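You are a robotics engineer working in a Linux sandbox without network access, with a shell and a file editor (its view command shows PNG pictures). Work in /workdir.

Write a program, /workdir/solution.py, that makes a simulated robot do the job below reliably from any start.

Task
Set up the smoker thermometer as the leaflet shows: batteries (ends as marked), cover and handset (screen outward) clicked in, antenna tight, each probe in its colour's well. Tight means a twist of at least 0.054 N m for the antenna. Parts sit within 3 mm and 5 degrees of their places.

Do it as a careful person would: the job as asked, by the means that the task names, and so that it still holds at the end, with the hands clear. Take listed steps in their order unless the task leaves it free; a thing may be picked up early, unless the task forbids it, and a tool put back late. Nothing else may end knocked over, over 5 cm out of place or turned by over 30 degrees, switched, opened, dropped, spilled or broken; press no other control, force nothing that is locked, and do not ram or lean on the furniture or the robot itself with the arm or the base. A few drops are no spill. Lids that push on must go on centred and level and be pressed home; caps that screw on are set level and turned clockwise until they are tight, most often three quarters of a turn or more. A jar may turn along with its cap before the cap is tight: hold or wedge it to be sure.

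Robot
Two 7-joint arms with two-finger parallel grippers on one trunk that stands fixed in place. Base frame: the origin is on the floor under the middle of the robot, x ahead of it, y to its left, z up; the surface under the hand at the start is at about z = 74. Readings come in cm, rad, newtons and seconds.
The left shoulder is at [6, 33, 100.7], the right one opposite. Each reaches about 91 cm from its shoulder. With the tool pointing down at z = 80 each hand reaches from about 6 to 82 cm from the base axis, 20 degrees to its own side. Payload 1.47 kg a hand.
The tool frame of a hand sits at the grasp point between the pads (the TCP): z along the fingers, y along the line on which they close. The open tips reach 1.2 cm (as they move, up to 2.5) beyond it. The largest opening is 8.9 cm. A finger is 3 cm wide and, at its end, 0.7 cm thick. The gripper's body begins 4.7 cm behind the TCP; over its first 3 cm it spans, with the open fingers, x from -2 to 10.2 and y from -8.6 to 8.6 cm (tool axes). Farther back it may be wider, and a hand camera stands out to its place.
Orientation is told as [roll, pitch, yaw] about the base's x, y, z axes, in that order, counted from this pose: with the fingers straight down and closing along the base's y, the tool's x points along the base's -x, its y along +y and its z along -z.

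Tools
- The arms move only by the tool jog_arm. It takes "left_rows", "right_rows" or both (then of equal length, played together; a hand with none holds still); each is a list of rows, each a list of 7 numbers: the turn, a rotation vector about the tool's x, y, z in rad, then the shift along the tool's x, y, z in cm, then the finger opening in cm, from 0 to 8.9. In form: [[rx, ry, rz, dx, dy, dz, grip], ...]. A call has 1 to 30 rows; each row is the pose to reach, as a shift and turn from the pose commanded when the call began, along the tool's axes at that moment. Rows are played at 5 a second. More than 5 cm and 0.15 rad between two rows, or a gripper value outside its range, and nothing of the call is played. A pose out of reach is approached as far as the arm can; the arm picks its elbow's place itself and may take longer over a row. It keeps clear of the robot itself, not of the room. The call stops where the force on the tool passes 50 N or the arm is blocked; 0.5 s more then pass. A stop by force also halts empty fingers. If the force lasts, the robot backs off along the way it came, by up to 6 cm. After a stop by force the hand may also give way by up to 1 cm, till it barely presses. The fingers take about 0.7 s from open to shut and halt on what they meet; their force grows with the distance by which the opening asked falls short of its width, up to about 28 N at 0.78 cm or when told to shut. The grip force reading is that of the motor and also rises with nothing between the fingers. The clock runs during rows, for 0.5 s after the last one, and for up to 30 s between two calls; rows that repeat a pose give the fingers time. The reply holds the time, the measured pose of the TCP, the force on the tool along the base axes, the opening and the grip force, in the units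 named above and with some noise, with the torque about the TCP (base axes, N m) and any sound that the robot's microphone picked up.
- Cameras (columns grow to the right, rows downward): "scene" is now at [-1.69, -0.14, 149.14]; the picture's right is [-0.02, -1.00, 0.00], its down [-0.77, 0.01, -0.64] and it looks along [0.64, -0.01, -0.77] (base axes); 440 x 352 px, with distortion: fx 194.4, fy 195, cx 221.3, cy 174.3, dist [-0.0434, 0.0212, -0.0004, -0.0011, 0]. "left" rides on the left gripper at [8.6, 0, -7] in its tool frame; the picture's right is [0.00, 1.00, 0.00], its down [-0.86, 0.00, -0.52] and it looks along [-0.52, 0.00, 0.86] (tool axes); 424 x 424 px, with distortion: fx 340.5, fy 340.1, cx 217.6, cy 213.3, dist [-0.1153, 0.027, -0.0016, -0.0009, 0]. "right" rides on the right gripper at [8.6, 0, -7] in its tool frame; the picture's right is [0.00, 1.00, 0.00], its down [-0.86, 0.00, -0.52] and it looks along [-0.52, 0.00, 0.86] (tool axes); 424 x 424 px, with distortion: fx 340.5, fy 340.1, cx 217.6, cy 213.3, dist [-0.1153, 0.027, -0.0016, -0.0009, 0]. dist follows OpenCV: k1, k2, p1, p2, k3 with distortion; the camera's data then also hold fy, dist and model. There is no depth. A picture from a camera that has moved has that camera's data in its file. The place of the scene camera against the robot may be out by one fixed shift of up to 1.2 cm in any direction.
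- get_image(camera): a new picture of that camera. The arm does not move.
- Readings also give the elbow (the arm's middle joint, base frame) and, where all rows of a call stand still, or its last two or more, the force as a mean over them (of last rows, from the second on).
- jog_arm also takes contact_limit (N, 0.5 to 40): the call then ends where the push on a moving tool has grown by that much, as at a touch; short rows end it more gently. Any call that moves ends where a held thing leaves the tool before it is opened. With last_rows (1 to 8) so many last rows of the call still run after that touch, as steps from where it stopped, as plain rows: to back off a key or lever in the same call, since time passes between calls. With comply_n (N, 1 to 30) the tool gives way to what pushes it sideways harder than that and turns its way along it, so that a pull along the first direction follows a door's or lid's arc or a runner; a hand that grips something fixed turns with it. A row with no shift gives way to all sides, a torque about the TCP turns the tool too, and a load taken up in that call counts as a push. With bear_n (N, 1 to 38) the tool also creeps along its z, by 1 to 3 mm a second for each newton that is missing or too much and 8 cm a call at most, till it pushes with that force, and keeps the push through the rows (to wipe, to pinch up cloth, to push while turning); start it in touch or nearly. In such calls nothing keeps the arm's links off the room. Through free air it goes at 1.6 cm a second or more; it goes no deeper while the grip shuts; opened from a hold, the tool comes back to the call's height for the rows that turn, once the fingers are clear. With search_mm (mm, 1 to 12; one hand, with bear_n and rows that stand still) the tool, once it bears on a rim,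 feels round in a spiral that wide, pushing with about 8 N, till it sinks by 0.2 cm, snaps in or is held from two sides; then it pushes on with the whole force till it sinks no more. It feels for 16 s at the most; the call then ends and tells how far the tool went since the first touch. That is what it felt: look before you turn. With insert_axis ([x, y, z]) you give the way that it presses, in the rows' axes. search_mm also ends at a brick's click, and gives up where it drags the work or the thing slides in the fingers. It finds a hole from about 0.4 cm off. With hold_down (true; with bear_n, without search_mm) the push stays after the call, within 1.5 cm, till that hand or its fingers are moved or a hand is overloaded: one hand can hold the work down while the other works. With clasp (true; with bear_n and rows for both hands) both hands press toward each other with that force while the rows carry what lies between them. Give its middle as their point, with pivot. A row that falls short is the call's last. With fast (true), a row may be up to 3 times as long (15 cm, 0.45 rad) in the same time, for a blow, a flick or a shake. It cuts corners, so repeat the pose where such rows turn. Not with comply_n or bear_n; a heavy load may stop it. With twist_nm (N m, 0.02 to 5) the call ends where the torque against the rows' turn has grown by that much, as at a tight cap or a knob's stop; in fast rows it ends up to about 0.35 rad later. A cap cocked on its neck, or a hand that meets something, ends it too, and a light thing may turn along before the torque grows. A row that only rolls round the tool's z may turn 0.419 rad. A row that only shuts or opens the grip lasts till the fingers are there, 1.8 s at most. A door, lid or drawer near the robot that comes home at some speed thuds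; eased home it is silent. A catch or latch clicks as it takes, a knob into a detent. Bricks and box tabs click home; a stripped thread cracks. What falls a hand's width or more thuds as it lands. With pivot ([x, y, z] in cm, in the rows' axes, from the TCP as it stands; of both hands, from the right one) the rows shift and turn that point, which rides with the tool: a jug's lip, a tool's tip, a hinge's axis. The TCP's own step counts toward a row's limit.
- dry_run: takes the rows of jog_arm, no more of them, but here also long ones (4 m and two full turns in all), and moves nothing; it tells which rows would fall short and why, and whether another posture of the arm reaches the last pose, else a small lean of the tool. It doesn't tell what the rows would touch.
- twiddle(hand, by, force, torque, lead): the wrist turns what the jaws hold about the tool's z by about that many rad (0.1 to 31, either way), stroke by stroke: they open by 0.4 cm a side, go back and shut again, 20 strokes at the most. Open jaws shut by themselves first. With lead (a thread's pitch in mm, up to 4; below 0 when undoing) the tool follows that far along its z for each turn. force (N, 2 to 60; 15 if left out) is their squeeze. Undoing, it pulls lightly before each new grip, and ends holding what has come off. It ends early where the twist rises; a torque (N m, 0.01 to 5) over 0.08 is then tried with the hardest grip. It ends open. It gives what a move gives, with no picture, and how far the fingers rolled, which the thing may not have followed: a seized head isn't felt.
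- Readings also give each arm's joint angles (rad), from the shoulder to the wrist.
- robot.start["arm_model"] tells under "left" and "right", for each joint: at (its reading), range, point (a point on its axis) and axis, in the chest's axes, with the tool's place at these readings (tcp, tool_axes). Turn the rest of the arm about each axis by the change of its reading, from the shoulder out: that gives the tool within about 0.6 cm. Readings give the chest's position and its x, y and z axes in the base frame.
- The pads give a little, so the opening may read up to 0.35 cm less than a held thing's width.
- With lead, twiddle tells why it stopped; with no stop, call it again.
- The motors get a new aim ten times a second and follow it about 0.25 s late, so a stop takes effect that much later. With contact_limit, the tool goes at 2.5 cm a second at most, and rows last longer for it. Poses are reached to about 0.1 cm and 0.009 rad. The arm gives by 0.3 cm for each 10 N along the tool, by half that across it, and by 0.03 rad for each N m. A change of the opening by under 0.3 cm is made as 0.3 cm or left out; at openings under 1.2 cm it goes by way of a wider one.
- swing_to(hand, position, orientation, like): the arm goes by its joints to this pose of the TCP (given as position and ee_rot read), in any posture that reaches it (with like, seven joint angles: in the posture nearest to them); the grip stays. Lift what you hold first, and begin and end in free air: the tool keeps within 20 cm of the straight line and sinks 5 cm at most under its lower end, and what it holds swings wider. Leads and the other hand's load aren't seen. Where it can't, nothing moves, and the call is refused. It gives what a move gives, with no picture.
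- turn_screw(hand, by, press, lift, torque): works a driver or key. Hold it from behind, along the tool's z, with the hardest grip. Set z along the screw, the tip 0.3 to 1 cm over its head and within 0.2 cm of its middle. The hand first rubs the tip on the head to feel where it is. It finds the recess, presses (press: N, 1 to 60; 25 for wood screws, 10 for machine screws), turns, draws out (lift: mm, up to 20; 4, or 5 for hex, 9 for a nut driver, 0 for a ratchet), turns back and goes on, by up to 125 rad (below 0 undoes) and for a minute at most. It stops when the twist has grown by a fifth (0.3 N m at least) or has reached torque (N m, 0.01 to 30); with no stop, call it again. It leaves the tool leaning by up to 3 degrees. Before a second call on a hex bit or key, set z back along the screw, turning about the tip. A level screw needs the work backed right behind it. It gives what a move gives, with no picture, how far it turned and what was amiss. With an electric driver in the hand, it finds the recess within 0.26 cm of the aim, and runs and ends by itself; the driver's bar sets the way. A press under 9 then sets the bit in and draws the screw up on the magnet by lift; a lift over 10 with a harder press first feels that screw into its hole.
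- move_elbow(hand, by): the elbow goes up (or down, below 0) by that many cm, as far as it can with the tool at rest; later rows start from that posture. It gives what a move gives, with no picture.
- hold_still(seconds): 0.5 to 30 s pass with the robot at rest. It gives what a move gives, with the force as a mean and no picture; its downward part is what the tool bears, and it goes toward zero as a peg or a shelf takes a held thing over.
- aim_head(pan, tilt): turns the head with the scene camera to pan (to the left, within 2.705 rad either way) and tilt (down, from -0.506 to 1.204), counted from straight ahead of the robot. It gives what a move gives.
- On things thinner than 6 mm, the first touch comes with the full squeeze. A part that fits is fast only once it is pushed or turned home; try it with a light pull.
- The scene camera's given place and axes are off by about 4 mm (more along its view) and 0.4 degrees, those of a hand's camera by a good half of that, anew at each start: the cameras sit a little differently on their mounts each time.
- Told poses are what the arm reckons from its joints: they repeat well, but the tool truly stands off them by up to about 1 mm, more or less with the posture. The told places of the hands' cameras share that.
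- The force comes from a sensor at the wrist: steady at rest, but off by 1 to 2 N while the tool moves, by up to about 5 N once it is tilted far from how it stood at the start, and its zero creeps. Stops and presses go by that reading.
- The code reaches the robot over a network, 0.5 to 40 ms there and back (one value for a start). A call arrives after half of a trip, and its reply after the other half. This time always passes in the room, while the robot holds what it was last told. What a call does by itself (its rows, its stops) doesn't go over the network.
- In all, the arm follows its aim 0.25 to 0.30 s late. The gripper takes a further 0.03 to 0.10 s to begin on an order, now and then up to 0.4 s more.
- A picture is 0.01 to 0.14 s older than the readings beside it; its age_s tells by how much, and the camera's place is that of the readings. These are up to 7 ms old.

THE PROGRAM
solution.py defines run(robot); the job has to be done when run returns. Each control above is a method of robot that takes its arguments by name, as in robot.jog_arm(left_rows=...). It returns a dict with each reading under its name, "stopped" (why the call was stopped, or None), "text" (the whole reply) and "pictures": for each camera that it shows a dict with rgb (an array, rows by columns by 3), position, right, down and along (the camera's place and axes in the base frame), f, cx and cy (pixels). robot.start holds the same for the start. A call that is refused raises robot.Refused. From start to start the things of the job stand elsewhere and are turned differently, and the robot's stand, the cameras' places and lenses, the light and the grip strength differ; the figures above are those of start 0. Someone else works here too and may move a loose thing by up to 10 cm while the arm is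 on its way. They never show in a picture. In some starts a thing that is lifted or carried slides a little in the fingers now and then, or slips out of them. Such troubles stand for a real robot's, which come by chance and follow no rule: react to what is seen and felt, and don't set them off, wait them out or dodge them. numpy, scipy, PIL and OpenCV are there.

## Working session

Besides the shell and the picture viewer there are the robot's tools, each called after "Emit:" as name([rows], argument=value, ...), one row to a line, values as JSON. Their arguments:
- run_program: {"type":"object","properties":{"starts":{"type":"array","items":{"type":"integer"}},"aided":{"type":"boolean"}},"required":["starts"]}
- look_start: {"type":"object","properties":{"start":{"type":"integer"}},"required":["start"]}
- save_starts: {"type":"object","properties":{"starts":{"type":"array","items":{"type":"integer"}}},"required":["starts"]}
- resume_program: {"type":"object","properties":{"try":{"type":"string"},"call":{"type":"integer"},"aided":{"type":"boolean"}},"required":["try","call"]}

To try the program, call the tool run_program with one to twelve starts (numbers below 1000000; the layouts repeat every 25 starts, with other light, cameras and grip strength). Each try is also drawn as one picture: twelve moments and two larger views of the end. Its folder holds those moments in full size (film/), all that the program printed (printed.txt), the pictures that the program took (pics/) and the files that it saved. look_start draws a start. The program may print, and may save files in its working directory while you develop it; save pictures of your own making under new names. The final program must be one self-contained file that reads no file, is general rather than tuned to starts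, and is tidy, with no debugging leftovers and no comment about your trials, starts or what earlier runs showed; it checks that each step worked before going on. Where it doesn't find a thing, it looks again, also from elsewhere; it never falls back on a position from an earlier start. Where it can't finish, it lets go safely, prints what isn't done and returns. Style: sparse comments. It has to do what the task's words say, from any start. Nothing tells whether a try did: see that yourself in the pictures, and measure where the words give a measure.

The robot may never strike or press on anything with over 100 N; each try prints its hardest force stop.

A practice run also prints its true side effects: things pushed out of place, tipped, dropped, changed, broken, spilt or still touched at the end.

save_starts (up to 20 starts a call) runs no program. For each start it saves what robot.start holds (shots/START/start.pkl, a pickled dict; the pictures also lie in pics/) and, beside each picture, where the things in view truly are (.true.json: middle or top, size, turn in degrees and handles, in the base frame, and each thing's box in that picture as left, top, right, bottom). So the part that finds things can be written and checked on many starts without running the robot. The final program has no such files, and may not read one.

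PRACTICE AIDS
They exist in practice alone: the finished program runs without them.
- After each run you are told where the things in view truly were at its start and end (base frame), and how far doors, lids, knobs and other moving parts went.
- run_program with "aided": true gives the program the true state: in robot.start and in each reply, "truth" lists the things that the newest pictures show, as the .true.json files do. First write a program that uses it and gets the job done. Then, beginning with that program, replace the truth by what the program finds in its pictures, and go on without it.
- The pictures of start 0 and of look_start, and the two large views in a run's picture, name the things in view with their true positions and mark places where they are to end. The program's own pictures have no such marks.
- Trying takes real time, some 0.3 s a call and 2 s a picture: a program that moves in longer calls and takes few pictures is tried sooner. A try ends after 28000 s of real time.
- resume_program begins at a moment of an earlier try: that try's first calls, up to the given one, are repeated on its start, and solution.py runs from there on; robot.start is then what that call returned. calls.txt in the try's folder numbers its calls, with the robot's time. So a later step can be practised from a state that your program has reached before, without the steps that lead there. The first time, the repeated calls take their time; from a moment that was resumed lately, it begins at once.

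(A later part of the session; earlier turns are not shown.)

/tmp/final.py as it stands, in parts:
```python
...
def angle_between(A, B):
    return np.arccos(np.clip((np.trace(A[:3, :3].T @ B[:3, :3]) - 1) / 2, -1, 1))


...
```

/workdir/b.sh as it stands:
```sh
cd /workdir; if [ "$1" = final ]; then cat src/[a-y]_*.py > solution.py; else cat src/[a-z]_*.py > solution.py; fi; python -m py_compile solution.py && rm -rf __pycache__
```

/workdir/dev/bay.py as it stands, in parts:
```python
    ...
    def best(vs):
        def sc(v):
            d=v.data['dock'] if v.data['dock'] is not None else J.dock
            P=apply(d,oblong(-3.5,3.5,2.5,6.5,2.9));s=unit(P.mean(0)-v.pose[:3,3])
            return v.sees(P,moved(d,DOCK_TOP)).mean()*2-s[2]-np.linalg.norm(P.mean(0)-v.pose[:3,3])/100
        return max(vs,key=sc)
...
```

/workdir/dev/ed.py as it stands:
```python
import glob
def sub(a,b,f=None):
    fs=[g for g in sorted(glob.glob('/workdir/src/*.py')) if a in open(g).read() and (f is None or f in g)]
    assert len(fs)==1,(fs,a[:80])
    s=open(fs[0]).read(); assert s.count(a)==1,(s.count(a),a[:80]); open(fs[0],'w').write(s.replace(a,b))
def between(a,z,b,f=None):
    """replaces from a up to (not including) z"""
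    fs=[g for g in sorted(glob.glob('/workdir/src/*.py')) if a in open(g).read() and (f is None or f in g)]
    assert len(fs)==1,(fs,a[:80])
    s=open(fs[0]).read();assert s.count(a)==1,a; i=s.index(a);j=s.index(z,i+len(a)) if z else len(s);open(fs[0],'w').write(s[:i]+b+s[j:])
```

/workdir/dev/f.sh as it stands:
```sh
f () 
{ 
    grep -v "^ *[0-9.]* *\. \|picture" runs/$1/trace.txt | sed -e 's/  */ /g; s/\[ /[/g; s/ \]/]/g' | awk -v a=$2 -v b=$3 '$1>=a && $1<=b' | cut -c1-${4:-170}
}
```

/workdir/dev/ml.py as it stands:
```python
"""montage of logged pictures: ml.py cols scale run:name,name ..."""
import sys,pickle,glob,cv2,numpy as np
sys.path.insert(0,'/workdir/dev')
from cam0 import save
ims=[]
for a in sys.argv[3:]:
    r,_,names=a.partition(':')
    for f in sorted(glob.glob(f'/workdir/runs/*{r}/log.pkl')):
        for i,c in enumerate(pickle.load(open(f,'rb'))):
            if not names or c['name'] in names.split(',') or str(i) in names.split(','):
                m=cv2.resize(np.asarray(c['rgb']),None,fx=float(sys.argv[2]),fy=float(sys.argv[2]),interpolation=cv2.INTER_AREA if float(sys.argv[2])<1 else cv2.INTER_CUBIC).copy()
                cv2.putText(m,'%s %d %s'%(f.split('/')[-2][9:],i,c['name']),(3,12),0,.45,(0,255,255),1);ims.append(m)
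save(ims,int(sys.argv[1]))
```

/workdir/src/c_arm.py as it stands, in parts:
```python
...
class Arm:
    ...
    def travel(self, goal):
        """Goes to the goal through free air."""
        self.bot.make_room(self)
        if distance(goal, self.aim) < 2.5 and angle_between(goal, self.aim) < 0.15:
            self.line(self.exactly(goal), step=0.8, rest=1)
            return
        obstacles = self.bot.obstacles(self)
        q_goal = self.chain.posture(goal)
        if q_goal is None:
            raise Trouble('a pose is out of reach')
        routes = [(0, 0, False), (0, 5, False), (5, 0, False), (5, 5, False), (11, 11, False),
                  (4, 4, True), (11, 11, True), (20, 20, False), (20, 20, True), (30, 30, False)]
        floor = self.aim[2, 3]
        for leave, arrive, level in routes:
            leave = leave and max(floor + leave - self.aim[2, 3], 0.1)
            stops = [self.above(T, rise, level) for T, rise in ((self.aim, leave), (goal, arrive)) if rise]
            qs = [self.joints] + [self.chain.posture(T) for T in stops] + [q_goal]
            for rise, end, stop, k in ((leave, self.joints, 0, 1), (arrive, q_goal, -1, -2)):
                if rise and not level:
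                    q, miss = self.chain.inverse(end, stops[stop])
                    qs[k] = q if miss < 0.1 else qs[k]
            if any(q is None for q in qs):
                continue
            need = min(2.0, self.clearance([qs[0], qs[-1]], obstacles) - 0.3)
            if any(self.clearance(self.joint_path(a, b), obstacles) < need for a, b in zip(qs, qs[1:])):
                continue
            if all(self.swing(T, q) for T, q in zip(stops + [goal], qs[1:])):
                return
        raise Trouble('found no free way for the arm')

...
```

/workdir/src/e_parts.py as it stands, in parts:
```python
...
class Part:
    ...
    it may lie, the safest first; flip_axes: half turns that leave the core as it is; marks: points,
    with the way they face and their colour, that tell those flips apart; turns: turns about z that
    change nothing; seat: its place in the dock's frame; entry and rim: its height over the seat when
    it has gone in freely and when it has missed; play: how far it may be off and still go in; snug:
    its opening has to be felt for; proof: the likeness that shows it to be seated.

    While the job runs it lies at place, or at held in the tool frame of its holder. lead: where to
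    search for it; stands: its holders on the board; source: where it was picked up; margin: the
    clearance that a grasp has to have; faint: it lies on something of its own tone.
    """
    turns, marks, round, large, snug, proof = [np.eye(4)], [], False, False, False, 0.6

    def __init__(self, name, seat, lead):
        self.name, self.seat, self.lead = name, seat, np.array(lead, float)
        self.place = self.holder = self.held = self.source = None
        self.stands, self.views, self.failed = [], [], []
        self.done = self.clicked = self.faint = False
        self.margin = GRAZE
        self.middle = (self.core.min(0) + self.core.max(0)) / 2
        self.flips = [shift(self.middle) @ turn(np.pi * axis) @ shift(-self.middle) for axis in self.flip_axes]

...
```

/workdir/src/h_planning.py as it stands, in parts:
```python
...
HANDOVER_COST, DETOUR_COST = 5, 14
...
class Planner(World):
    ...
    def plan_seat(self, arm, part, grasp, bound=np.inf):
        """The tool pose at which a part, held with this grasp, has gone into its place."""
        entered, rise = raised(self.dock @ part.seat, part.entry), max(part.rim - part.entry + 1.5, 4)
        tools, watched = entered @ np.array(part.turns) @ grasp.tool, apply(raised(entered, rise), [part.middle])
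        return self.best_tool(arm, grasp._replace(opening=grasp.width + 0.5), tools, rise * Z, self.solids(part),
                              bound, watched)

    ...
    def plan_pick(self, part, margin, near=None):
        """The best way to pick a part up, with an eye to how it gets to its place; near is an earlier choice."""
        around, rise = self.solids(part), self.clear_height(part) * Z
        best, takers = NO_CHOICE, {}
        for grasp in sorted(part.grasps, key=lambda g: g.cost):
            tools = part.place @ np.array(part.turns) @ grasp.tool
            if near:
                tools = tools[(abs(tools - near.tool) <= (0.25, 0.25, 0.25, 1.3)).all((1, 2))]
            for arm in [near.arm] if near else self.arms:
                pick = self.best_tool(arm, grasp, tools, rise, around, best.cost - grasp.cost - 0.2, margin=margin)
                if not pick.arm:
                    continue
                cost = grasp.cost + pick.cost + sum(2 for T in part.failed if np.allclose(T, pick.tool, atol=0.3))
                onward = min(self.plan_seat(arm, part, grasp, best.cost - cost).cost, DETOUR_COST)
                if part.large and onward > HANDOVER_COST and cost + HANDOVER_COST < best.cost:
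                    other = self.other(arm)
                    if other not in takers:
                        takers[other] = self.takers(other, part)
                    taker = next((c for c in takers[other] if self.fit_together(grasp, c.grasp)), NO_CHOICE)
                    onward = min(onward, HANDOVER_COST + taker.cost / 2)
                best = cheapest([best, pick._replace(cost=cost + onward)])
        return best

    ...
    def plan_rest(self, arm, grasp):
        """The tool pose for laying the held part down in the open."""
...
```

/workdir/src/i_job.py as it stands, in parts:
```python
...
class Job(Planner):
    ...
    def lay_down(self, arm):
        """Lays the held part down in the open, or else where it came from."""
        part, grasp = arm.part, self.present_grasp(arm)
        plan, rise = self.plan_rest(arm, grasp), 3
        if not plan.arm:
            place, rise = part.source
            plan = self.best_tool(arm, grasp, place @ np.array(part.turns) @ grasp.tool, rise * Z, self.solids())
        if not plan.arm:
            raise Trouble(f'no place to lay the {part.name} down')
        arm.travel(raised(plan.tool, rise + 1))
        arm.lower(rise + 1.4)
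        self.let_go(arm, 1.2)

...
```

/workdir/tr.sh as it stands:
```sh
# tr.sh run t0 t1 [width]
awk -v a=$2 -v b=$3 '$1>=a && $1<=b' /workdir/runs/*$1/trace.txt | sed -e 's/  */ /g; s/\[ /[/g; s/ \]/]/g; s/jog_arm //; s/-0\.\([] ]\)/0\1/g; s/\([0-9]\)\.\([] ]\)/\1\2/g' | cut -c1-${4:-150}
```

```bash
cd /workdir; PYTHONPATH=dev python - <<'E'
from ed import *
sub('''        for leave, arrive, level in routes:
''','''        for room, (leave, arrive, level) in product((2.0, 0.7), routes):
''')
sub('''            need = min(2.0, self.clearance''','''            need = min(room, self.clearance''')
sub('''        self.stands, self.views, self.failed = [], [], []
''','''        self.stands, self.views, self.failed, self.awkward = [], [], [], []
''')
sub('''    clearance that a grasp has to have; faint: it lies on something of its own tone.
''','''    clearance that a grasp has to have; faint: it lies on something of its own tone; failed: the tool
    poses that did not get it; awkward: the arms and grasps with which it had to be laid down again.
''')
sub('''                onward = min(self.plan_seat(arm, part, grasp, best.cost - cost).cost, DETOUR_COST)
''','''                cost += sum(4 for a, T in part.awkward if a is arm and angle_between(T, grasp.tool) < 0.2)
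                onward = min(self.plan_seat(arm, part, grasp, best.cost - cost).cost, DETOUR_COST)
''')
sub('''        plan, rise = self.plan_rest(arm, grasp), 3
''','''        part.awkward.append((arm, grasp.tool))
        plan, rise = self.plan_rest(arm, grasp), 3
''')
E
cat dev/t12.py | head -40; cd dev; timeout 570 python t12.py 2>&1 | tail -30 | cut -c1-220
```

```text
from lib import *
# offline planning on the true layouts
class Rb: pass
def world(run):
    V,arms,th=ready(run);r=Rb();r.start=pickle.load(open('/workdir/shots/%d/start.pkl'%(int(run[-3:])%25),'rb'));J=Job(r);J.dock=J.board=true_dock(V)
    for a in J.arms: a.aim=a.home
    lt=[t for t in th if 'leaflet' in t['name']][0];J.leaflet=moved(pose(rot((lt['yaw']+90)*DEG*Z),[*lt['centre'][:2],74]),LEAFLET)
    B=[];P={}
    for t in th:
        c=np.array(t['centre']);n=t['name'];Rz=rot(t['yaw']*DEG*Z)
        if n=='battery':
            p=Battery(n,frame(-Z,-Y,(SLOTS[len(B)],BAY_Y,1.9)),c);p.place=pose(Rz@rot(90*DEG*Y),c);B.append(p)
        elif n=='battery cover': p=Cover('cover',shift([0,BAY_Y,2.9]),c);p.place=pose(Rz@rot(90*DEG*Z),c-.3*Z)
        elif n=='antenna': p=Antenna(n,shift(STUD),c);p.place=shift(c-3.9*Z)
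        elif n=='handset': p=Handset(n,shift(POCKET+3.9*Z),c);p.place=pose(Rz@rot(90*DEG*Z)@rot((-90 if t['tilt']>45 else 0)*DEG*Y),c)
        elif 'probe' in n: p=Probe(n.split()[0]);p.place=shift(c-6*Z)
        else: continue
        if n in('battery','battery cover','handset'):
            vs=[v for k,v in V.items() if isinstance(k,str) and np.linalg.norm(v.pose[:3,3]-c)<45 and v.sees(c[None]+.9*Z,J.fixed()).all()];p.place=refine(p,p.place,vs,J.fixed(),(14,9,5,3,2),(1,1,1,.25,.25,.25))[0]
        P[p.name]=p
    J.parts=B+[P[n] for n in ['cover','antenna']+[c+' probe' for c in WELLS]+['handset']]
    return J
if __name__=='__main__':
  for run in [r for r in RUNS if len(sys.argv)<2 or r[-3:] in sys.argv[1]]:
    J=world(run);out=[];t0=time.time()
    for p in J.parts:
        c=J.plan_pick(p,GRAZE)
        if not c.arm:
            try:
                n,way,dr=J.plan_nudge(p);out.append('%s:NUDGE %s %.0f lean %d way %s'%(p.name[:3],n.arm.side,n.cost,lean(n.tool)/DEG,way.round(1)));p.place=shift(way-.6*unit(way))@p.place;c=J.plan_pick(p,GRAZE)
            except TypeError: pass
        if not c.arm: out.append(p.name[:3]+':NONE')
        else:
            s=J.plan_seat(c.arm,p,c.grasp);out.append('%s:%s%.0f/%d>%s'%(p.name[:3],c.arm.side[0],c.cost,lean(c.tool)/DEG+.5,'%d'%(lean(s.tool)/DEG+.5) if s.arm else 'X'))
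        p.place=J.dock@p.seat
    print(run[-3:],' '.join(out),'%.0fs'%(time.time()-t0))
```

```bash
cd /workdir/dev; pgrep -af python | head; (timeout 560 python -u t12.py "100 101 102 103 104 105 106 107 108 109 110 111 112" > t12a.txt 2>&1 &); timeout 560 python -u t12.py "113 114 115 116 117 118 119 120 121 122 123 124" > t12b.txt 2>&1; sleep 5; cat t12a.txt t12b.txt | cut -c1-200
```

```text
100 bat:l3/0>0 bat:l4/16>8 bat:l3/0>0 cov:l3/1>0 ant:l1/0>0 red:r3/0>0 yel:r3/0>0 gre:r3/0>0 blu:r2/0>0 han:r7/9>X 20s
102 bat:r5/21>0 bat:l4/0>0 bat:l5/5>5 cov:l3/8>8 ant:l3/8>8 red:r3/0>0 yel:r3/0>0 gre:r3/0>0 blu:r2/0>0 han:r9/0>X 16s
101 bat:l4/0>0 bat:l4/9>8 bat:NUDGE left 4 lean 35 way [ 0.3  8.6 -0. ] bat:l22/10>X cov:l3/0>0 ant:l1/0>0 red:r2/0>0 yel:r2/0>0 gre:r2/0>0 blu:r2/0>0 han:r8/12>X 52s
103 bat:l4/1>0 bat:l3/1>0 bat:l4/8>8 cov:l3/1>0 ant:l1/0>0 red:r5/16>16 yel:r5/16>16 gre:r5/16>16 blu:r5/8>8 han:r7/0>X 18s
104 bat:l3/0>0 bat:l4/0>0 bat:l9/10>0 cov:l3/0>0 ant:l1/0>0 red:r5/16>16 yel:r5/8>8 gre:r4/8>8 blu:r3/0>0 han:r6/1>X 26s
105 bat:l6/1>5 bat:l4/0>0 bat:l6/9>8 cov:l3/8>0 ant:l3/8>8 red:r4/8>8 yel:r4/0>0 gre:r3/0>0 blu:r3/0>0 han:r10/1>X 24s
106 bat:l4/2>0 bat:l3/0>0 bat:l9/14>12 cov:l3/1>8 ant:l2/0>0 red:r4/8>8 yel:r5/8>8 gre:r4/8>8 blu:r4/0>0 han:r9/0>X 13s
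107 bat:l4/1>0 bat:l5/0>0 bat:l10/18>18 cov:l3/1>8 ant:l2/0>0 red:r4/8>8 yel:r5/8>8 gre:r4/8>8 blu:r4/0>0 han:r8/0>X 33s
108 bat:l4/1>0 bat:l5/0>0 bat:l6/15>0 cov:l2/0>0 ant:l2/0>0 red:r2/0>0 yel:r2/0>0 gre:r2/0>0 blu:r2/0>0 han:r7/13>X 27s
109 bat:l3/0>0 bat:l5/2>0 bat:l11/45>45 cov:l3/1>8 ant:l1/0>0 red:r3/0>0 yel:r3/0>0 gre:r3/0>0 blu:r2/0>0 han:r7/16>X 18s
110 bat:l4/1>0 bat:l3/0>0 bat:l4/5>0 cov:l3/6>0 ant:l2/0>0 red:r2/0>0 yel:r2/0>0 gre:r2/0>0 blu:r2/0>0 han:r8/1>X 20s
111 bat:l4/1>0 bat:l5/0>0 bat:l4/1>0 cov:l3/2>8 ant:l1/0>0 red:r4/8>8 yel:r4/0>0 gre:r3/0>0 blu:r3/0>0 han:r8/0>X 27s
112 bat:l4/1>0 bat:l4/1>0 bat:l7/18>18 cov:l3/14>8 ant:l1/0>0 red:r5/16>16 yel:r5/8>8 gre:r4/8>8 blu:r3/0>0 han:r7/1>X 25s
113 bat:l6/0>0 bat:r7/11>8 bat:l3/2>0 cov:l2/1>0 ant:l1/0>0 red:r4/8>8 yel:r4/0>0 gre:r3/0>0 blu:r3/0>0 han:r2/1>0 36s
114 bat:l13/31>30 bat:l4/2>0 bat:l7/15>0 cov:l3/1>8 ant:l3/8>8 red:r4/8>8 yel:r4/0>0 gre:r3/0>0 blu:r3/0>0 han:r10/13>X 20s
115 bat:l9/30>30 bat:l3/0>0 bat:l19/5>X cov:l2/0>0 ant:l1/0>0 red:r3/0>0 yel:r3/0>0 gre:r3/0>0 blu:r2/0>0 han:NUDGE right 2 lean 17 way [-2.   0.5  0. ] han:r9/0>X 41s
116 bat:l4/0>0 bat:l5/0>0 bat:l3/1>0 cov:l2/0>0 ant:l1/0>0 red:r4/8>8 yel:r4/0>0 gre:r3/0>0 blu:r3/0>0 han:r7/15>X 24s
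117 bat:l4/1>0 bat:l3/1>0 bat:l6/15>0 cov:l3/0>0 ant:l2/0>0 red:r2/0>0 yel:r2/0>0 gre:r2/0>0 blu:r2/0>0 han:r8/0>X 24s
118 bat:l3/1>0 bat:l3/0>0 bat:l12/15>12 cov:l2/0>0 ant:l1/0>0 red:r5/16>16 yel:r5/8>8 gre:r4/8>8 blu:r3/0>0 han:r6/0>X 19s
119 bat:l4/0>0 bat:l5/1>0 bat:NUDGE right 7 lean 31 way [-0.1  8.6  0. ] bat:l21/15>X cov:l3/0>0 ant:l2/0>0 red:r4/8>8 yel:r5/8>8 gre:r4/8>8 blu:r4/0>0 han:l8/1>X 43s
120 bat:l4/1>0 bat:l4/0>0 bat:l7/1>0 cov:l4/6>16 ant:l1/0>0 red:r6/24>24 yel:r6/24>24 gre:r6/16>16 blu:r5/16>16 han:r8/1>X 20s
121 bat:l4/0>0 bat:l5/0>0 bat:l9/31>30 cov:l3/0>8 ant:l2/0>0 red:r6/24>24 yel:r6/24>24 gre:r6/16>16 blu:r5/16>16 han:r7/14>X 27s
122 bat:l10/30>30 bat:l3/0>0 bat:l6/15>0 cov:l3/2>8 ant:l2/0>0 red:r2/0>0 yel:r2/0>0 gre:r2/0>0 blu:r2/0>0 han:r7/1>X 31s
123 bat:l4/2>0 bat:l4/2>0 bat:l4/1>0 cov:l3/1>8 ant:l1/0>0 red:r2/0>0 yel:r2/0>0 gre:r2/0>0 blu:r2/0>0 han:r8/2>X 19s
124 bat:l3/0>0 bat:l5/1>0 bat:l4/1>0 cov:l2/0>0 ant:l1/0>0 red:r5/16>16 yel:r5/8>8 gre:r4/8>8 blu:r3/0>0 han:r7/11>X 25s
```

```bash
cd /workdir; sh b.sh && grep -n "^FAULTS" solution.py
```

```text
2343:FAULTS = 'BCAH'
```

Emit:
run_program(starts=[250,251,256,258,260,261,262,263,264,265], aided=true)

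```text
start 250: the program ran to its end; ended at 859 s after 491 calls; force stops 0; side effects: none; picture: runs/047_start250/film.png
truly, at the start (base frame, cm): yellow probe middle [63.7, -29.0, 81.6], turned -90.0 degrees; battery middle [40.4, 23.8, 74.7], turned -90.0 degrees; battery middle [46.3, 14.4, 75.6], turned -172.0 degrees; battery middle [68.5, 24.1, 75.9], turned 41.0 degrees; battery cover middle [56.9, 28.0, 76.3], turned 148.0 degrees; antenna middle [67.7, 17.0, 79.1], turned -90.0 degrees; handset middle [55.6, -34.1, 75.7], turned 15.0 degrees
truly, at the end (base frame, cm): red probe middle [63.4, -1.4, 82.9], turned -88.0 degrees; yellow probe middle [63.5, -4.2, 82.9], turned -177.0 degrees; green probe middle [63.5, -7.1, 82.9], turned -88.0 degrees; blue probe middle [63.7, -10.0, 82.9], turned -88.0 degrees; battery cover middle [58.8, 4.4, 78.4], turned 92.0 degrees; antenna middle [62.6, 9.9, 81.9], turned 23.0 degrees; handset middle [56.2, -6.0, 81.9], turned -88.0 degrees
the battery slipped; trying again
the cover slipped; trying again
the handset slipped; trying again
t 859 cpu 98 pics 83 calls 408

start 251: the program ran to its end; ended at 1056 s after 564 calls; force stops 0; side effects: none; picture: runs/047_start251/film.png
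truly, at the start (base frame, cm): yellow probe middle [63.7, -34.0, 81.6], turned -90.0 degrees; blue probe middle [63.7, -30.0, 81.6], turned -90.0 degrees; battery middle [40.6, 5.4, 74.7], turned -72.0 degrees; battery middle [77.9, 27.7, 74.7], turned -42.0 degrees; battery middle [75.1, -5.4, 74.7], turned -92.0 degrees; battery cover middle [51.9, 22.4, 76.3], turned -23.0 degrees; antenna middle [67.7, 12.0, 79.1], turned -90.0 degrees; handset middle [57.0, -34.5, 76.1], turned 95.0 degrees
truly, at the end (base frame, cm): red probe middle [63.2, -6.7, 82.9], turned -90.0 degrees; yellow probe middle [63.1, -9.6, 82.9], turned -179.0 degrees; green probe middle [63.1, -12.5, 82.9], turned -89.0 degrees; blue probe middle [63.1, -15.4, 82.9], turned -90.0 degrees; battery cover middle [58.8, -0.8, 78.4], turned -90.0 degrees; antenna middle [62.8, 4.5, 81.9], turned -85.0 degrees; handset middle [55.8, -11.1, 81.9], turned -91.0 degrees
the battery slipped; trying again
the fingers met something on the way to the battery; trying again
the fingers met something on the way to the battery; trying again
the cover slipped; trying again
the antenna slipped; trying again
the handset slipped; trying again
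t 1056 cpu 190 pics 101 calls 463

start 256: the program ran to its end; ended at 865 s after 492 calls; force stops 0; side effects: none; picture: runs/047_start256/film.png
truly, at the start (base frame, cm): yellow probe middle [68.7, -29.0, 81.6], turned -90.0 degrees; green probe middle [68.7, -17.0, 81.6], turned -90.0 degrees; blue probe middle [68.7, -25.0, 81.6], turned -90.0 degrees; battery middle [59.3, 22.1, 75.9], turned 69.0 degrees; battery middle [57.0, 29.9, 75.9], turned 130.0 degrees; battery middle [74.3, 1.6, 75.9], turned 177.0 degrees; battery cover middle [75.1, 31.2, 75.7], turned -77.0 degrees; antenna middle [72.7, 17.0, 79.1], turned -90.0 degrees; handset middle [60.4, -15.2, 76.1], turned -85.0 degrees
truly, at the end (base frame, cm): red probe middle [68.4, -1.7, 82.9], turned -89.0 degrees; yellow probe middle [68.5, -4.7, 82.9], turned -9.0 degrees; green probe middle [68.6, -7.5, 82.9], turned -86.0 degrees; blue probe middle [68.6, -10.4, 82.9], turned -90.0 degrees; battery cover middle [64.1, 4.1, 78.4], turned -90.0 degrees; antenna middle [68.1, 9.4, 81.9], turned -91.0 degrees; handset middle [61.2, -6.2, 81.9], turned -89.0 degrees
the battery slipped; trying again
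the cover slipped; trying again
the antenna slipped; trying again
the handset slipped; trying again
t 865 cpu 94 pics 88 calls 404

start 258: the program ran to its end; ended at 572 s after 334 calls; force stops 0; side effects: none; picture: runs/047_start258/film.png
truly, at the start (base frame, cm): red probe middle [63.7, -26.0, 81.6], turned -90.0 degrees; yellow probe middle [63.7, -34.0, 81.6], turned -90.0 degrees; green probe middle [63.7, -22.0, 81.6], turned -90.0 degrees; blue probe middle [63.7, -30.0, 81.6], turned -90.0 degrees; battery middle [70.6, 21.5, 75.9], turned 154.0 degrees; battery middle [57.1, 12.0, 76.3], turned 90.0 degrees; battery middle [62.1, 12.0, 76.3], turned -90.0 degrees; battery cover middle [58.2, 22.4, 76.3], turned 83.0 degrees; antenna middle [67.7, 12.0, 79.1], turned -90.0 degrees; handset middle [46.0, -32.2, 75.8], turned 102.0 degrees
truly, at the end (base frame, cm): red probe middle [63.7, -26.0, 81.6], turned -90.0 degrees; yellow probe middle [63.7, -34.0, 81.6], turned -90.0 degrees; green probe middle [63.7, -22.0, 81.6], turned -90.0 degrees; blue probe middle [63.7, -30.0, 81.6], turned -90.0 degrees; battery cover middle [59.2, -1.0, 78.4], turned 90.0 degrees; antenna middle [76.0, 3.8, 74.8], turned 12.0 degrees; handset middle [46.0, -32.2, 75.8], turned 102.0 degrees
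the battery slipped; trying again
the cover slipped; trying again
the antenna slipped; trying again
the fingers missed the antenna; trying again
no way to grasp the antenna; trying again
no way to grasp the antenna; trying again
no way to grasp the antenna; trying again
no way to grasp the antenna; trying again
no way to grasp the antenna; trying again
no way to grasp the antenna; trying again
Stopped: no way to grasp the antenna. Not done: antenna, red probe, yellow probe, green probe, blue probe, handset.
t 572 cpu 124 pics 83 calls 251

start 260: the program ran to its end; ended at 909 s after 482 calls; force stops 0; side effects: none; picture: runs/047_start260/film.png
truly, at the start (base frame, cm): blue probe middle [63.7, -30.0, 81.6], turned -90.0 degrees; battery middle [62.0, 21.5, 75.9], turned 107.0 degrees; battery middle [68.6, 24.1, 75.9], turned 164.0 degrees; battery middle [68.2, 18.8, 75.9], turned -14.0 degrees; battery cover middle [49.0, 21.0, 75.8], turned -94.0 degrees; antenna middle [67.7, 12.0, 79.1], turned -90.0 degrees; handset middle [48.8, -21.5, 76.1], turned 143.0 degrees
truly, at the end (base frame, cm): red probe middle [63.5, -6.7, 82.9], turned -90.0 degrees; yellow probe middle [63.5, -9.5, 82.9], turned -10.0 degrees; green probe middle [63.5, -12.4, 82.9], turned -80.0 degrees; blue probe middle [63.6, -15.4, 82.9], turned -90.0 degrees; battery cover middle [59.2, -0.8, 78.4], turned -90.0 degrees; antenna middle [63.2, 4.5, 81.9], turned -87.0 degrees; handset middle [56.2, -11.1, 81.9], turned -90.0 degrees
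the battery slipped; trying again
the cover slipped; trying again
the antenna slipped; trying again
the handset slipped; trying again
t 909 cpu 156 pics 83 calls 399

start 261: the program ran to its end; ended at 922 s after 517 calls; force stops 0; side effects: none; picture: runs/047_start261/film.png
truly, at the start (base frame, cm): red probe middle [63.7, -16.0, 81.6], turned -90.0 degrees; yellow probe middle [63.7, -24.0, 81.6], turned -90.0 degrees; green probe middle [63.7, -12.0, 81.6], turned -90.0 degrees; blue probe middle [63.7, -20.0, 81.6], turned -90.0 degrees; battery middle [48.3, 28.5, 75.9], turned -54.0 degrees; battery middle [57.1, 22.0, 76.3], turned 90.0 degrees; battery middle [69.3, 13.6, 75.9], turned 93.0 degrees; battery cover middle [68.6, 33.7, 75.8], turned -166.0 degrees; antenna middle [67.7, 22.0, 79.1], turned -90.0 degrees; handset middle [48.8, -0.8, 76.1], turned -4.0 degrees
truly, at the end (base frame, cm): red probe middle [63.5, 3.0, 82.9], turned -90.0 degrees; yellow probe middle [63.5, 0.1, 82.9], turned -1.0 degrees; green probe middle [63.5, -2.8, 82.9], turned -91.0 degrees; blue probe middle [63.5, -5.7, 82.9], turned -90.0 degrees; battery cover middle [59.1, 8.9, 78.4], turned -90.0 degrees; antenna middle [63.1, 14.2, 81.9], turned -94.0 degrees; handset middle [56.2, -1.4, 81.9], turned -89.0 degrees
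the battery slipped; trying again
the fingers missed the battery; trying again
the cover slipped; trying again
the antenna slipped; trying again
the handset slipped; trying again
t 922 cpu 112 pics 91 calls 426

start 262: the program ran to its end; ended at 2255 s after 1156 calls; force stops 0; side effects: none; picture: runs/047_start262/film.png
truly, at the start (base frame, cm): red probe middle [63.7, -11.0, 81.6], turned -90.0 degrees; yellow probe middle [63.7, -19.0, 81.6], turned -90.0 degrees; green probe middle [63.7, -7.0, 81.6], turned -90.0 degrees; blue probe middle [63.7, -15.0, 81.6], turned -90.0 degrees; battery middle [64.6, 37.7, 75.9], turned -88.0 degrees; battery middle [70.4, 34.6, 75.9], turned 116.0 degrees; battery cover middle [56.2, 40.5, 76.3], turned 124.0 degrees; antenna middle [67.7, 27.0, 79.1], turned -90.0 degrees; handset middle [47.3, 0.0, 76.1], turned 165.0 degrees; thermometer dock middle [59.2, 9.5, 80.4], turned -90.0 degrees; cream prep board middle [59.2, 9.5, 79.2], turned -90.0 degrees
truly, at the end (base frame, cm): red probe middle [63.4, 8.2, 82.9], turned -88.0 degrees; yellow probe middle [63.5, 5.2, 82.9], turned -10.0 degrees; green probe middle [63.4, 2.4, 82.9], turned -89.0 degrees; blue probe middle [63.5, -0.6, 82.9], turned -116.0 degrees; battery cover middle [59.1, 14.0, 78.4], turned 91.0 degrees; antenna middle [63.0, 19.4, 81.9], turned 166.0 degrees; handset middle [56.2, 3.7, 81.9], turned -89.0 degrees
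the battery slipped; trying again
no way to grasp the battery; trying again
no way to grasp the battery; trying again
no way to grasp the battery; trying again
no way to grasp the battery; trying again
the battery slipped; trying again
the cover is not where it was; trying again
the cover is not where it was; trying again
the cover slipped; trying again
the antenna slipped; trying again
the antenna is not where it was; trying again
the blue probe slipped; trying again
the handset slipped; trying again
t 2255 cpu 427 pics 236 calls 920

start 263: the program ran to its end; ended at 887 s after 487 calls; force stops 0; side effects: none; picture: runs/047_start263/film.png
truly, at the start (base frame, cm): red probe middle [63.7, -16.0, 81.6], turned -90.0 degrees; yellow probe middle [63.7, -24.0, 81.6], turned -90.0 degrees; green probe middle [63.7, -12.0, 81.6], turned -90.0 degrees; blue probe middle [63.7, -20.0, 81.6], turned -90.0 degrees; battery middle [49.7, 23.1, 75.9], turned -18.0 degrees; battery middle [69.9, 40.6, 74.7], turned -2.0 degrees; battery cover middle [52.2, 31.8, 76.3], turned 105.0 degrees; antenna middle [67.7, 22.0, 79.1], turned -90.0 degrees; handset middle [55.1, -20.2, 79.1], turned -147.0 degrees; thermometer dock middle [59.2, 4.5, 80.4], turned -90.0 degrees
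truly, at the end (base frame, cm): red probe middle [63.5, 3.2, 82.9], turned -90.0 degrees; yellow probe middle [63.4, 0.2, 82.9], turned -180.0 degrees; green probe middle [63.4, -2.7, 82.9], turned -90.0 degrees; blue probe middle [63.5, -5.5, 82.9], turned -105.0 degrees; battery cover middle [59.1, 9.0, 78.4], turned -90.0 degrees; antenna middle [63.1, 14.3, 81.9], turned -90.0 degrees; handset middle [56.2, -1.3, 81.9], turned -89.0 degrees
the battery slipped; trying again
the cover slipped; trying again
the antenna slipped; trying again
the handset slipped; trying again
t 888 cpu 160 pics 89 calls 396

start 264: the program ran to its end; ended at 1203 s after 636 calls; force stops 0; side effects: none; picture: runs/047_start264/film.png
truly, at the start (base frame, cm): red probe middle [68.7, -26.0, 81.6], turned -90.0 degrees; yellow probe middle [68.7, -34.0, 81.6], turned -90.0 degrees; blue probe middle [68.7, -30.0, 81.6], turned -90.0 degrees; battery middle [61.3, 11.6, 75.9], turned -13.0 degrees; battery middle [55.2, 19.0, 75.9], turned 41.0 degrees; battery middle [67.1, 12.0, 76.3], turned -90.0 degrees; battery cover middle [64.2, 24.7, 75.8], turned -164.0 degrees; antenna middle [72.7, 12.0, 79.1], turned -90.0 degrees; handset middle [58.6, -33.1, 76.1], turned -99.0 degrees; thermometer dock middle [64.2, -5.5, 80.4], turned -90.0 degrees; cream prep board middle [64.2, -5.5, 79.2], turned -90.0 degrees
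truly, at the end (base frame, cm): battery cover middle [63.3, -0.4, 78.4], turned -86.0 degrees; antenna middle [66.9, 5.1, 81.9], turned -121.0 degrees; handset middle [61.0, -10.9, 81.9], turned -86.0 degrees
the battery slipped; trying again
the battery is not where it was; trying again
the cover slipped; trying again
the cover slipped; trying again
the antenna slipped; trying again
the fingers met something on the way to the antenna; trying again
the handset slipped; trying again
t 1203 cpu 163 pics 109 calls 526

start 265: the program ran to its end; ended at 1013 s after 514 calls; force stops 0; side effects: none; picture: runs/047_start265/film.png
truly, at the start (base frame, cm): red probe middle [63.7, -21.0, 81.6], turned -90.0 degrees; yellow probe middle [63.7, -29.0, 81.6], turned -90.0 degrees; blue probe middle [63.7, -25.0, 81.6], turned -90.0 degrees; battery middle [49.4, 15.9, 75.9], turned -135.0 degrees; battery middle [65.4, 27.8, 75.9], turned -164.0 degrees; battery middle [64.8, 16.6, 75.9], turned -90.0 degrees; battery cover middle [54.3, 28.8, 76.3], turned -61.0 degrees; antenna middle [67.7, 17.0, 79.1], turned -90.0 degrees; handset middle [54.8, -15.4, 76.1], turned -104.0 degrees
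truly, at the end (base frame, cm): red probe middle [62.4, -1.8, 82.9], turned -88.0 degrees; yellow probe middle [62.4, -4.7, 82.9], turned -178.0 degrees; green probe middle [62.5, -7.5, 82.9], turned -88.0 degrees; blue probe middle [62.6, -10.4, 82.9], turned -88.0 degrees; battery cover middle [57.9, 4.0, 78.4], turned 91.0 degrees; antenna middle [61.8, 9.4, 81.9], turned -103.0 degrees; handset middle [55.2, -6.3, 81.9], turned -89.0 degrees
the battery slipped; trying again
the cover slipped; trying again
the antenna slipped; trying again
the handset slipped; trying again
t 1013 cpu 197 pics 90 calls 424
```

```bash
cd /workdir; . dev/f.sh; f 047_start258 330 470 165 | grep -v ">install\|!install\|!bring\|>bring\|>find\|<find\|>recover\|refit" | head -44; grep "picture" runs/047_start258/trace.txt | awk '$1>330 && $1<470' | tr -s ' ' | tr '\n' ';'
```

```text
 332.6 <close_in True 
 332.6 >take left cover grasp T([59.72 16.37 79.44] x[-0.61 0.79 -0.09] z[0. -0.11 -0.99])
 335.6 >insert left
 335.6 >line_up left
 344.0 <held_pose T([-0.06 0. 2.83] x[-1. 0. 0.] z[0. 0. -1.]) was T([-0.06 0. 2.83] x[-1. 0. 0.] z[0. 0. -1.])
 344.0 <line_up T([59.17 -0.9 81.06] x[-1. -0. 0.] z[-0. -0. -1.]) 
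 351.0 <try_spot None 0.21
 351.0 >press left 28 0.51
 356.7 <press True 
 356.7 <insert True 
 356.7 <bring left 
 356.7 >let_go left 1.00
 363.9 >pick antenna
 363.9 <plan_pick Choice(1.0 left T([67.71 12.07 82.07] x[-0.87 -0.5 0.] z[0. -0. -1.]) open 3.5) 
 363.9 >hover left T([67.71 12.07 82.07] x[-0.87 -0.5 0.] z[0. -0. -1.]) 3.47
 367.3 >confirm antenna view49
 367.3 <confirm None T([67.69 12.02 75.2] x[1. -0. 0.] z[-0. -0. 1.])
 367.3 <plan_pick Choice(0.5 left T([67.68 12.02 82.09] x[-0.87 -0.5 -0.] z[0. 0. -1.]) open 3.5) 
 367.3 >close_in left T([67.68 12.02 82.09] x[-0.87 -0.5 -0.] z[0. 0. -1.])
 372.6 <close_in True 
 372.6 >take left antenna grasp T([67.68 12.02 82.09] x[-0.87 -0.5 -0.] z[0. 0. -1.])
 375.5 >insert left
 375.5 >line_up left
 376.5 INJECT drop antenna u 0.12
 382.5 !line_up Slipped('the antenna slipped')
 382.5 !insert Slipped('the antenna slipped')
 386.5 >inspect antenna [63.18 4.39 81.89] [T([63.18 4.38 77.99] x[1. 0. -0.] z[0. 0. 1.])]
 391.2 <inspect False None
 391.2 >inspect_dock antenna
 399.8 <inspect_dock True T([74.13 7.71 75.] x[-0. 0.01 -1.] z[0.06 -1. -0.01])
 399.8 >pick antenna
 399.8 <plan_pick Choice(18.4 left T([73.55 3.69 77.2] x[-0.03 -0.97 0.24] z[0.34 -0.23 -0.91]) open 1.9) 
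 399.8 >hover left T([73.55 3.69 77.2] x[-0.03 -0.97 0.24] z[0.34 -0.23 -0.91]) 3.00
 407.1 >confirm antenna view54
 407.1 <confirm None T([74.11 7.72 74.9] x[-0. 0. -1.] z[0.06 -1. -0.])
 407.1 <plan_pick Choice(inf None None open None) 
 407.1 <plan_pick Choice(19.2 left T([73.66 3.79 75.95] x[-0.98 -0.06 -0.17] z[0.17 0.01 -0.98]) open 8.7) 
 407.1 >hover left T([73.66 3.79 75.95] x[-0.98 -0.06 -0.17] z[0.17 0.01 -0.98]) 8.70
 415.2 >confirm antenna view55
 415.2 <confirm None T([74.17 7.63 74.96] x[0. -0.09 -1.] z[0.02 -1. 0.09])
 415.2 <plan_pick Choice(18.4 left T([73.56 3.83 76.35] x[-0.98 -0.04 -0.17] z[0.18 -0.08 -0.98]) open 8.7) 
 415.2 >close_in left T([73.56 3.83 76.35] x[-0.98 -0.04 -0.17] z[0.18 -0.08 -0.98])
 420.6 <close_in True 
 420.6 >take left antenna grasp T([73.56 3.83 76.35] x[-0.98 -0.04 -0.17] z[0.18 -0.08 -0.98])
 344.0 picture 46 left; 362.1 picture 47 left; 363.9 picture 48 left; 367.3 picture 49 left; 386.5 picture 50 left; 391.2 picture 51 left; 396.9 picture 52 left; 399.8 picture 53 left; 407.1 picture 54 left; 415.2 picture 55 left; 430.1 picture 56 left; 432.0 picture 57 left; 433.9 picture 58 left;
```

```bash
cd /workdir; sh tr.sh 047_start258 418 440 170 | grep -v "install\|bring\|find"; cd dev; rm -f ../v/a.png; python ml.py 3 1.0 047_start258:54,55,57
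```

```text
 418.8 . l 6 3.5 p[73.39 3.89 77.47] w8.71 F[0 -0.1 0.6] 
 420.6 . l 6 3 p[73.52 3.87 76.38] w8.71 F[0 -0.1 0.5] 
 420.6 <close_in True 
 420.6 >take left antenna grasp T([73.56 3.83 76.35] x[-0.98 -0.04 -0.17] z[0.18 -0.08 -0.98])
 423.0 . l 1 p[74.05 4.49 77.66] w2.68 F[-3.2 9.1 14.4] 
 426.0 . l 1 p[74.2 4.65 77.99] w8.68 F[0 -0.1 0.5] 
 427.5 . l 4 p[72.7 4.25 80.8] w8.68 F[0 -0.1 0.6] 
 427.5 !take Trouble('the fingers missed the antenna')
 427.5 !pick Trouble('the fingers missed the antenna')
 427.5 >recover antenna
 429.3 . swing_to l p[62.08 1.65 98.41] w8.68 F[-0.4 -0.1 0.2] 
 430.1 . l 1 p[62.1 1.64 98.38] w8.68 F[-0.4 -0.3 0.3] 
 430.1 picture 56 left
 430.1 <refit_dock None T([59.18 -5.43 75.2] x[1 0 0] z[0 0 1])
 430.1 >inspect antenna [74.25 3.75 75.3] [T([74.17 7.63 74.96] x[0 -0.09 -1] z[0.02 -1 0.09])]
 432.0 . swing_to l p[71.44 8.58 91.8] w8.68 F[-0.5 -0.4 0.4] 
 432.0 picture 57 left
 433.9 . swing_to l p[67.62 -0.07 90.85] w8.68 F[0.2 0.2 0.8] 
 433.9 picture 58 left
 433.9 <inspect True T([75.28 4.04 74.92] x[0 0.05 -1] z[0.03 -1 -0.05])
 433.9 >pick antenna
 433.9 <plan_pick Choice(inf None None open None) 
 433.9 <plan_pick Choice(inf None None open None) 
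 433.9 <plan_pick Choice(inf None None open None) 
 433.9 <plan_pick Choice(inf None None open None) 
 433.9 <plan_pick Choice(inf None None open None) 
 433.9 <plan_pick Choice(inf None None open None) 
 433.9 <plan_pick Choice(inf None None open None) 
 433.9 <plan_pick Choice(inf None None open None) 
 433.9 <plan_pick Choice(inf None None open None) 
 433.9 <plan_pick Choice(inf None None open None) 
 433.9 <plan_pick Choice(inf None None open None) 
 433.9 <plan_pick Choice(inf None None open None) 
 433.9 <plan_pick Choice(18.5 left T([74.43 18.92 77.13] x[-0.03 1 0.05] z[0.17 0.05 -0.98]) open 3.4) 
 433.9 <plan_nudge [Choice(2.3 left T([74.25 -5.38 77.11] x[-0.42 0.82 -0.38] z[0.34 -0.25 -0.91]) open 0.0),[-0.48 15.59 0],False] 
 433.9 >nudge antenna Choice(2.3 left T([74.25 -5.38 77.11] x[-0.42 0.82 -0.38] z[0.34 -0.25 -0.91]) open 0.0) [-0.48 15.59 0] False
 433.9 >hover left T([74.25 -5.38 77.11] x[-0.42 0.82 -0.38] z[0.34 -0.25 -0.91])
```

View /workdir/v/a.png

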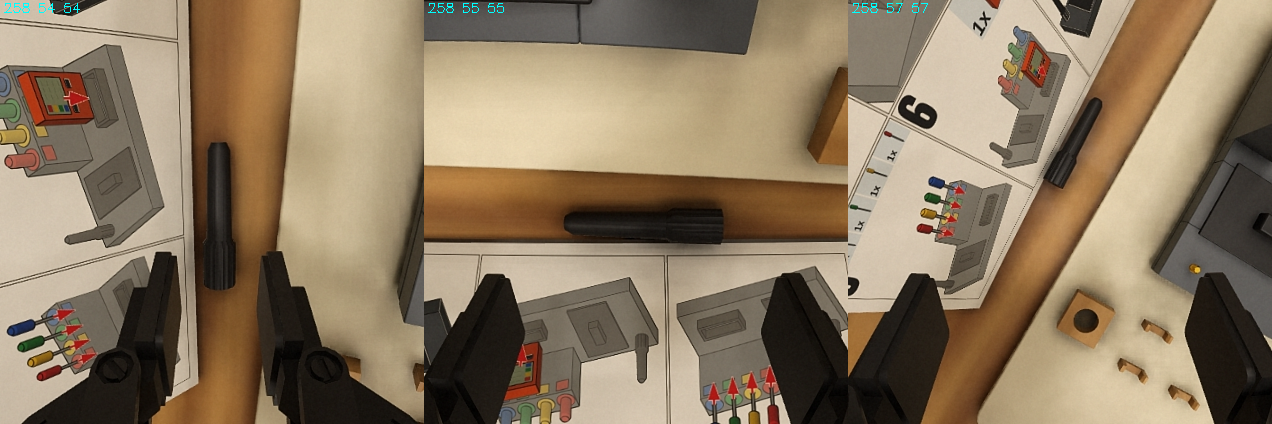

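```bash
cd /workdir; sh tr.sh 047_start258 440 500 150 | grep -v "install\|bring\|find\|plan_pick Choice(inf\|swing" | head -30; for d in runs/0[34]*_start*; do if ! grep -q INJECT $d/trace.txt 2>/dev/null; then echo RUN; grep -h "trying again" $d/printed.txt; fi; done | sed 's/\(red\|yellow\|green\|blue\) //' | sort | uniq -c | sort -rn
```

```text
 465.3 . l 1 p[67.63 -0.05 90.84] w2.95 F[0.2 0 0.8] 
 472.9 picture 59 left
 472.9 >confirm antenna view59
 472.9 <confirm None T([75.27 4.02 74.9] x[0 0 -1] z[0.02 -1 0])
 475.1 . l 1 p[73.24 -4.63 83.86] w0.00 F[-0.3 -0.3 0.6] 
 475.1 >close_in left T([74.19 -5.41 77.27] x[-0.42 0.82 -0.38] z[0.34 -0.25 -0.91])
 476.7 . l 5 p[73 -4.53 80.45] w0.00 F[-0.2 -0.4 0.7] 
 478.5 . l 6 3.5 p[73.82 -5.15 78.36] w0.00 F[-0.2 -0.5 0.8] 
 480.2 . l 6 3 p[74.16 -5.41 77.32] w0.00 F[-0.1 -0.2 0.8] 
 480.2 <close_in True 
 486.8 . l 30 5 p[73.87 3.63 77.29] w0.00 F[-1.3 -0.5 1.1] 
 491.8 . l 22 5 p[73.67 10.19 77.25] w0.00 F[-0.2 -0.5 0.7] 
 492.6 . l 1 p[73.74 9.85 77.25] w0.00 F[-0.2 -0.2 0.6] 
 494.1 . l 4 p[72.15 10.97 81.33] w0.00 F[0.1 -0.5 0.7] 
 494.1 >inspect antenna [74.87 15.11 74.9] [T([74.81 19.01 74.9] x[0 0 -1] z[0.02 -1 0])]
 497.4 . l 1 p[72.16 10.24 91.33] w8.88 F[0.3 0.3 0.9] 
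 497.4 picture 60 left
 499.4 picture 61 left
 499.4 <inspect False None
 499.4 >inspect_dock antenna
     52 RUN
     10 the fingers missed the battery; trying again
      8 no way to grasp the battery; trying again
      8 found no free way for the arm; trying again
      3 there is no room over the part; trying again
      3 the probe slipped; trying again
      3 the probe is not where it was; trying again
      3 the handset slipped; trying again
      3 the cover is not where it was; trying again
      2 the fingers met something on the way to the battery; trying again
      2 the battery slipped; trying again
      1 the handset did not click in; trying again
      1 the fingers missed the cover; trying again
      1 the cover slipped; trying again
      1 the battery is not where it was; trying again
      1 the antenna slipped; trying again
      1 no way to grasp the cover; trying again
```

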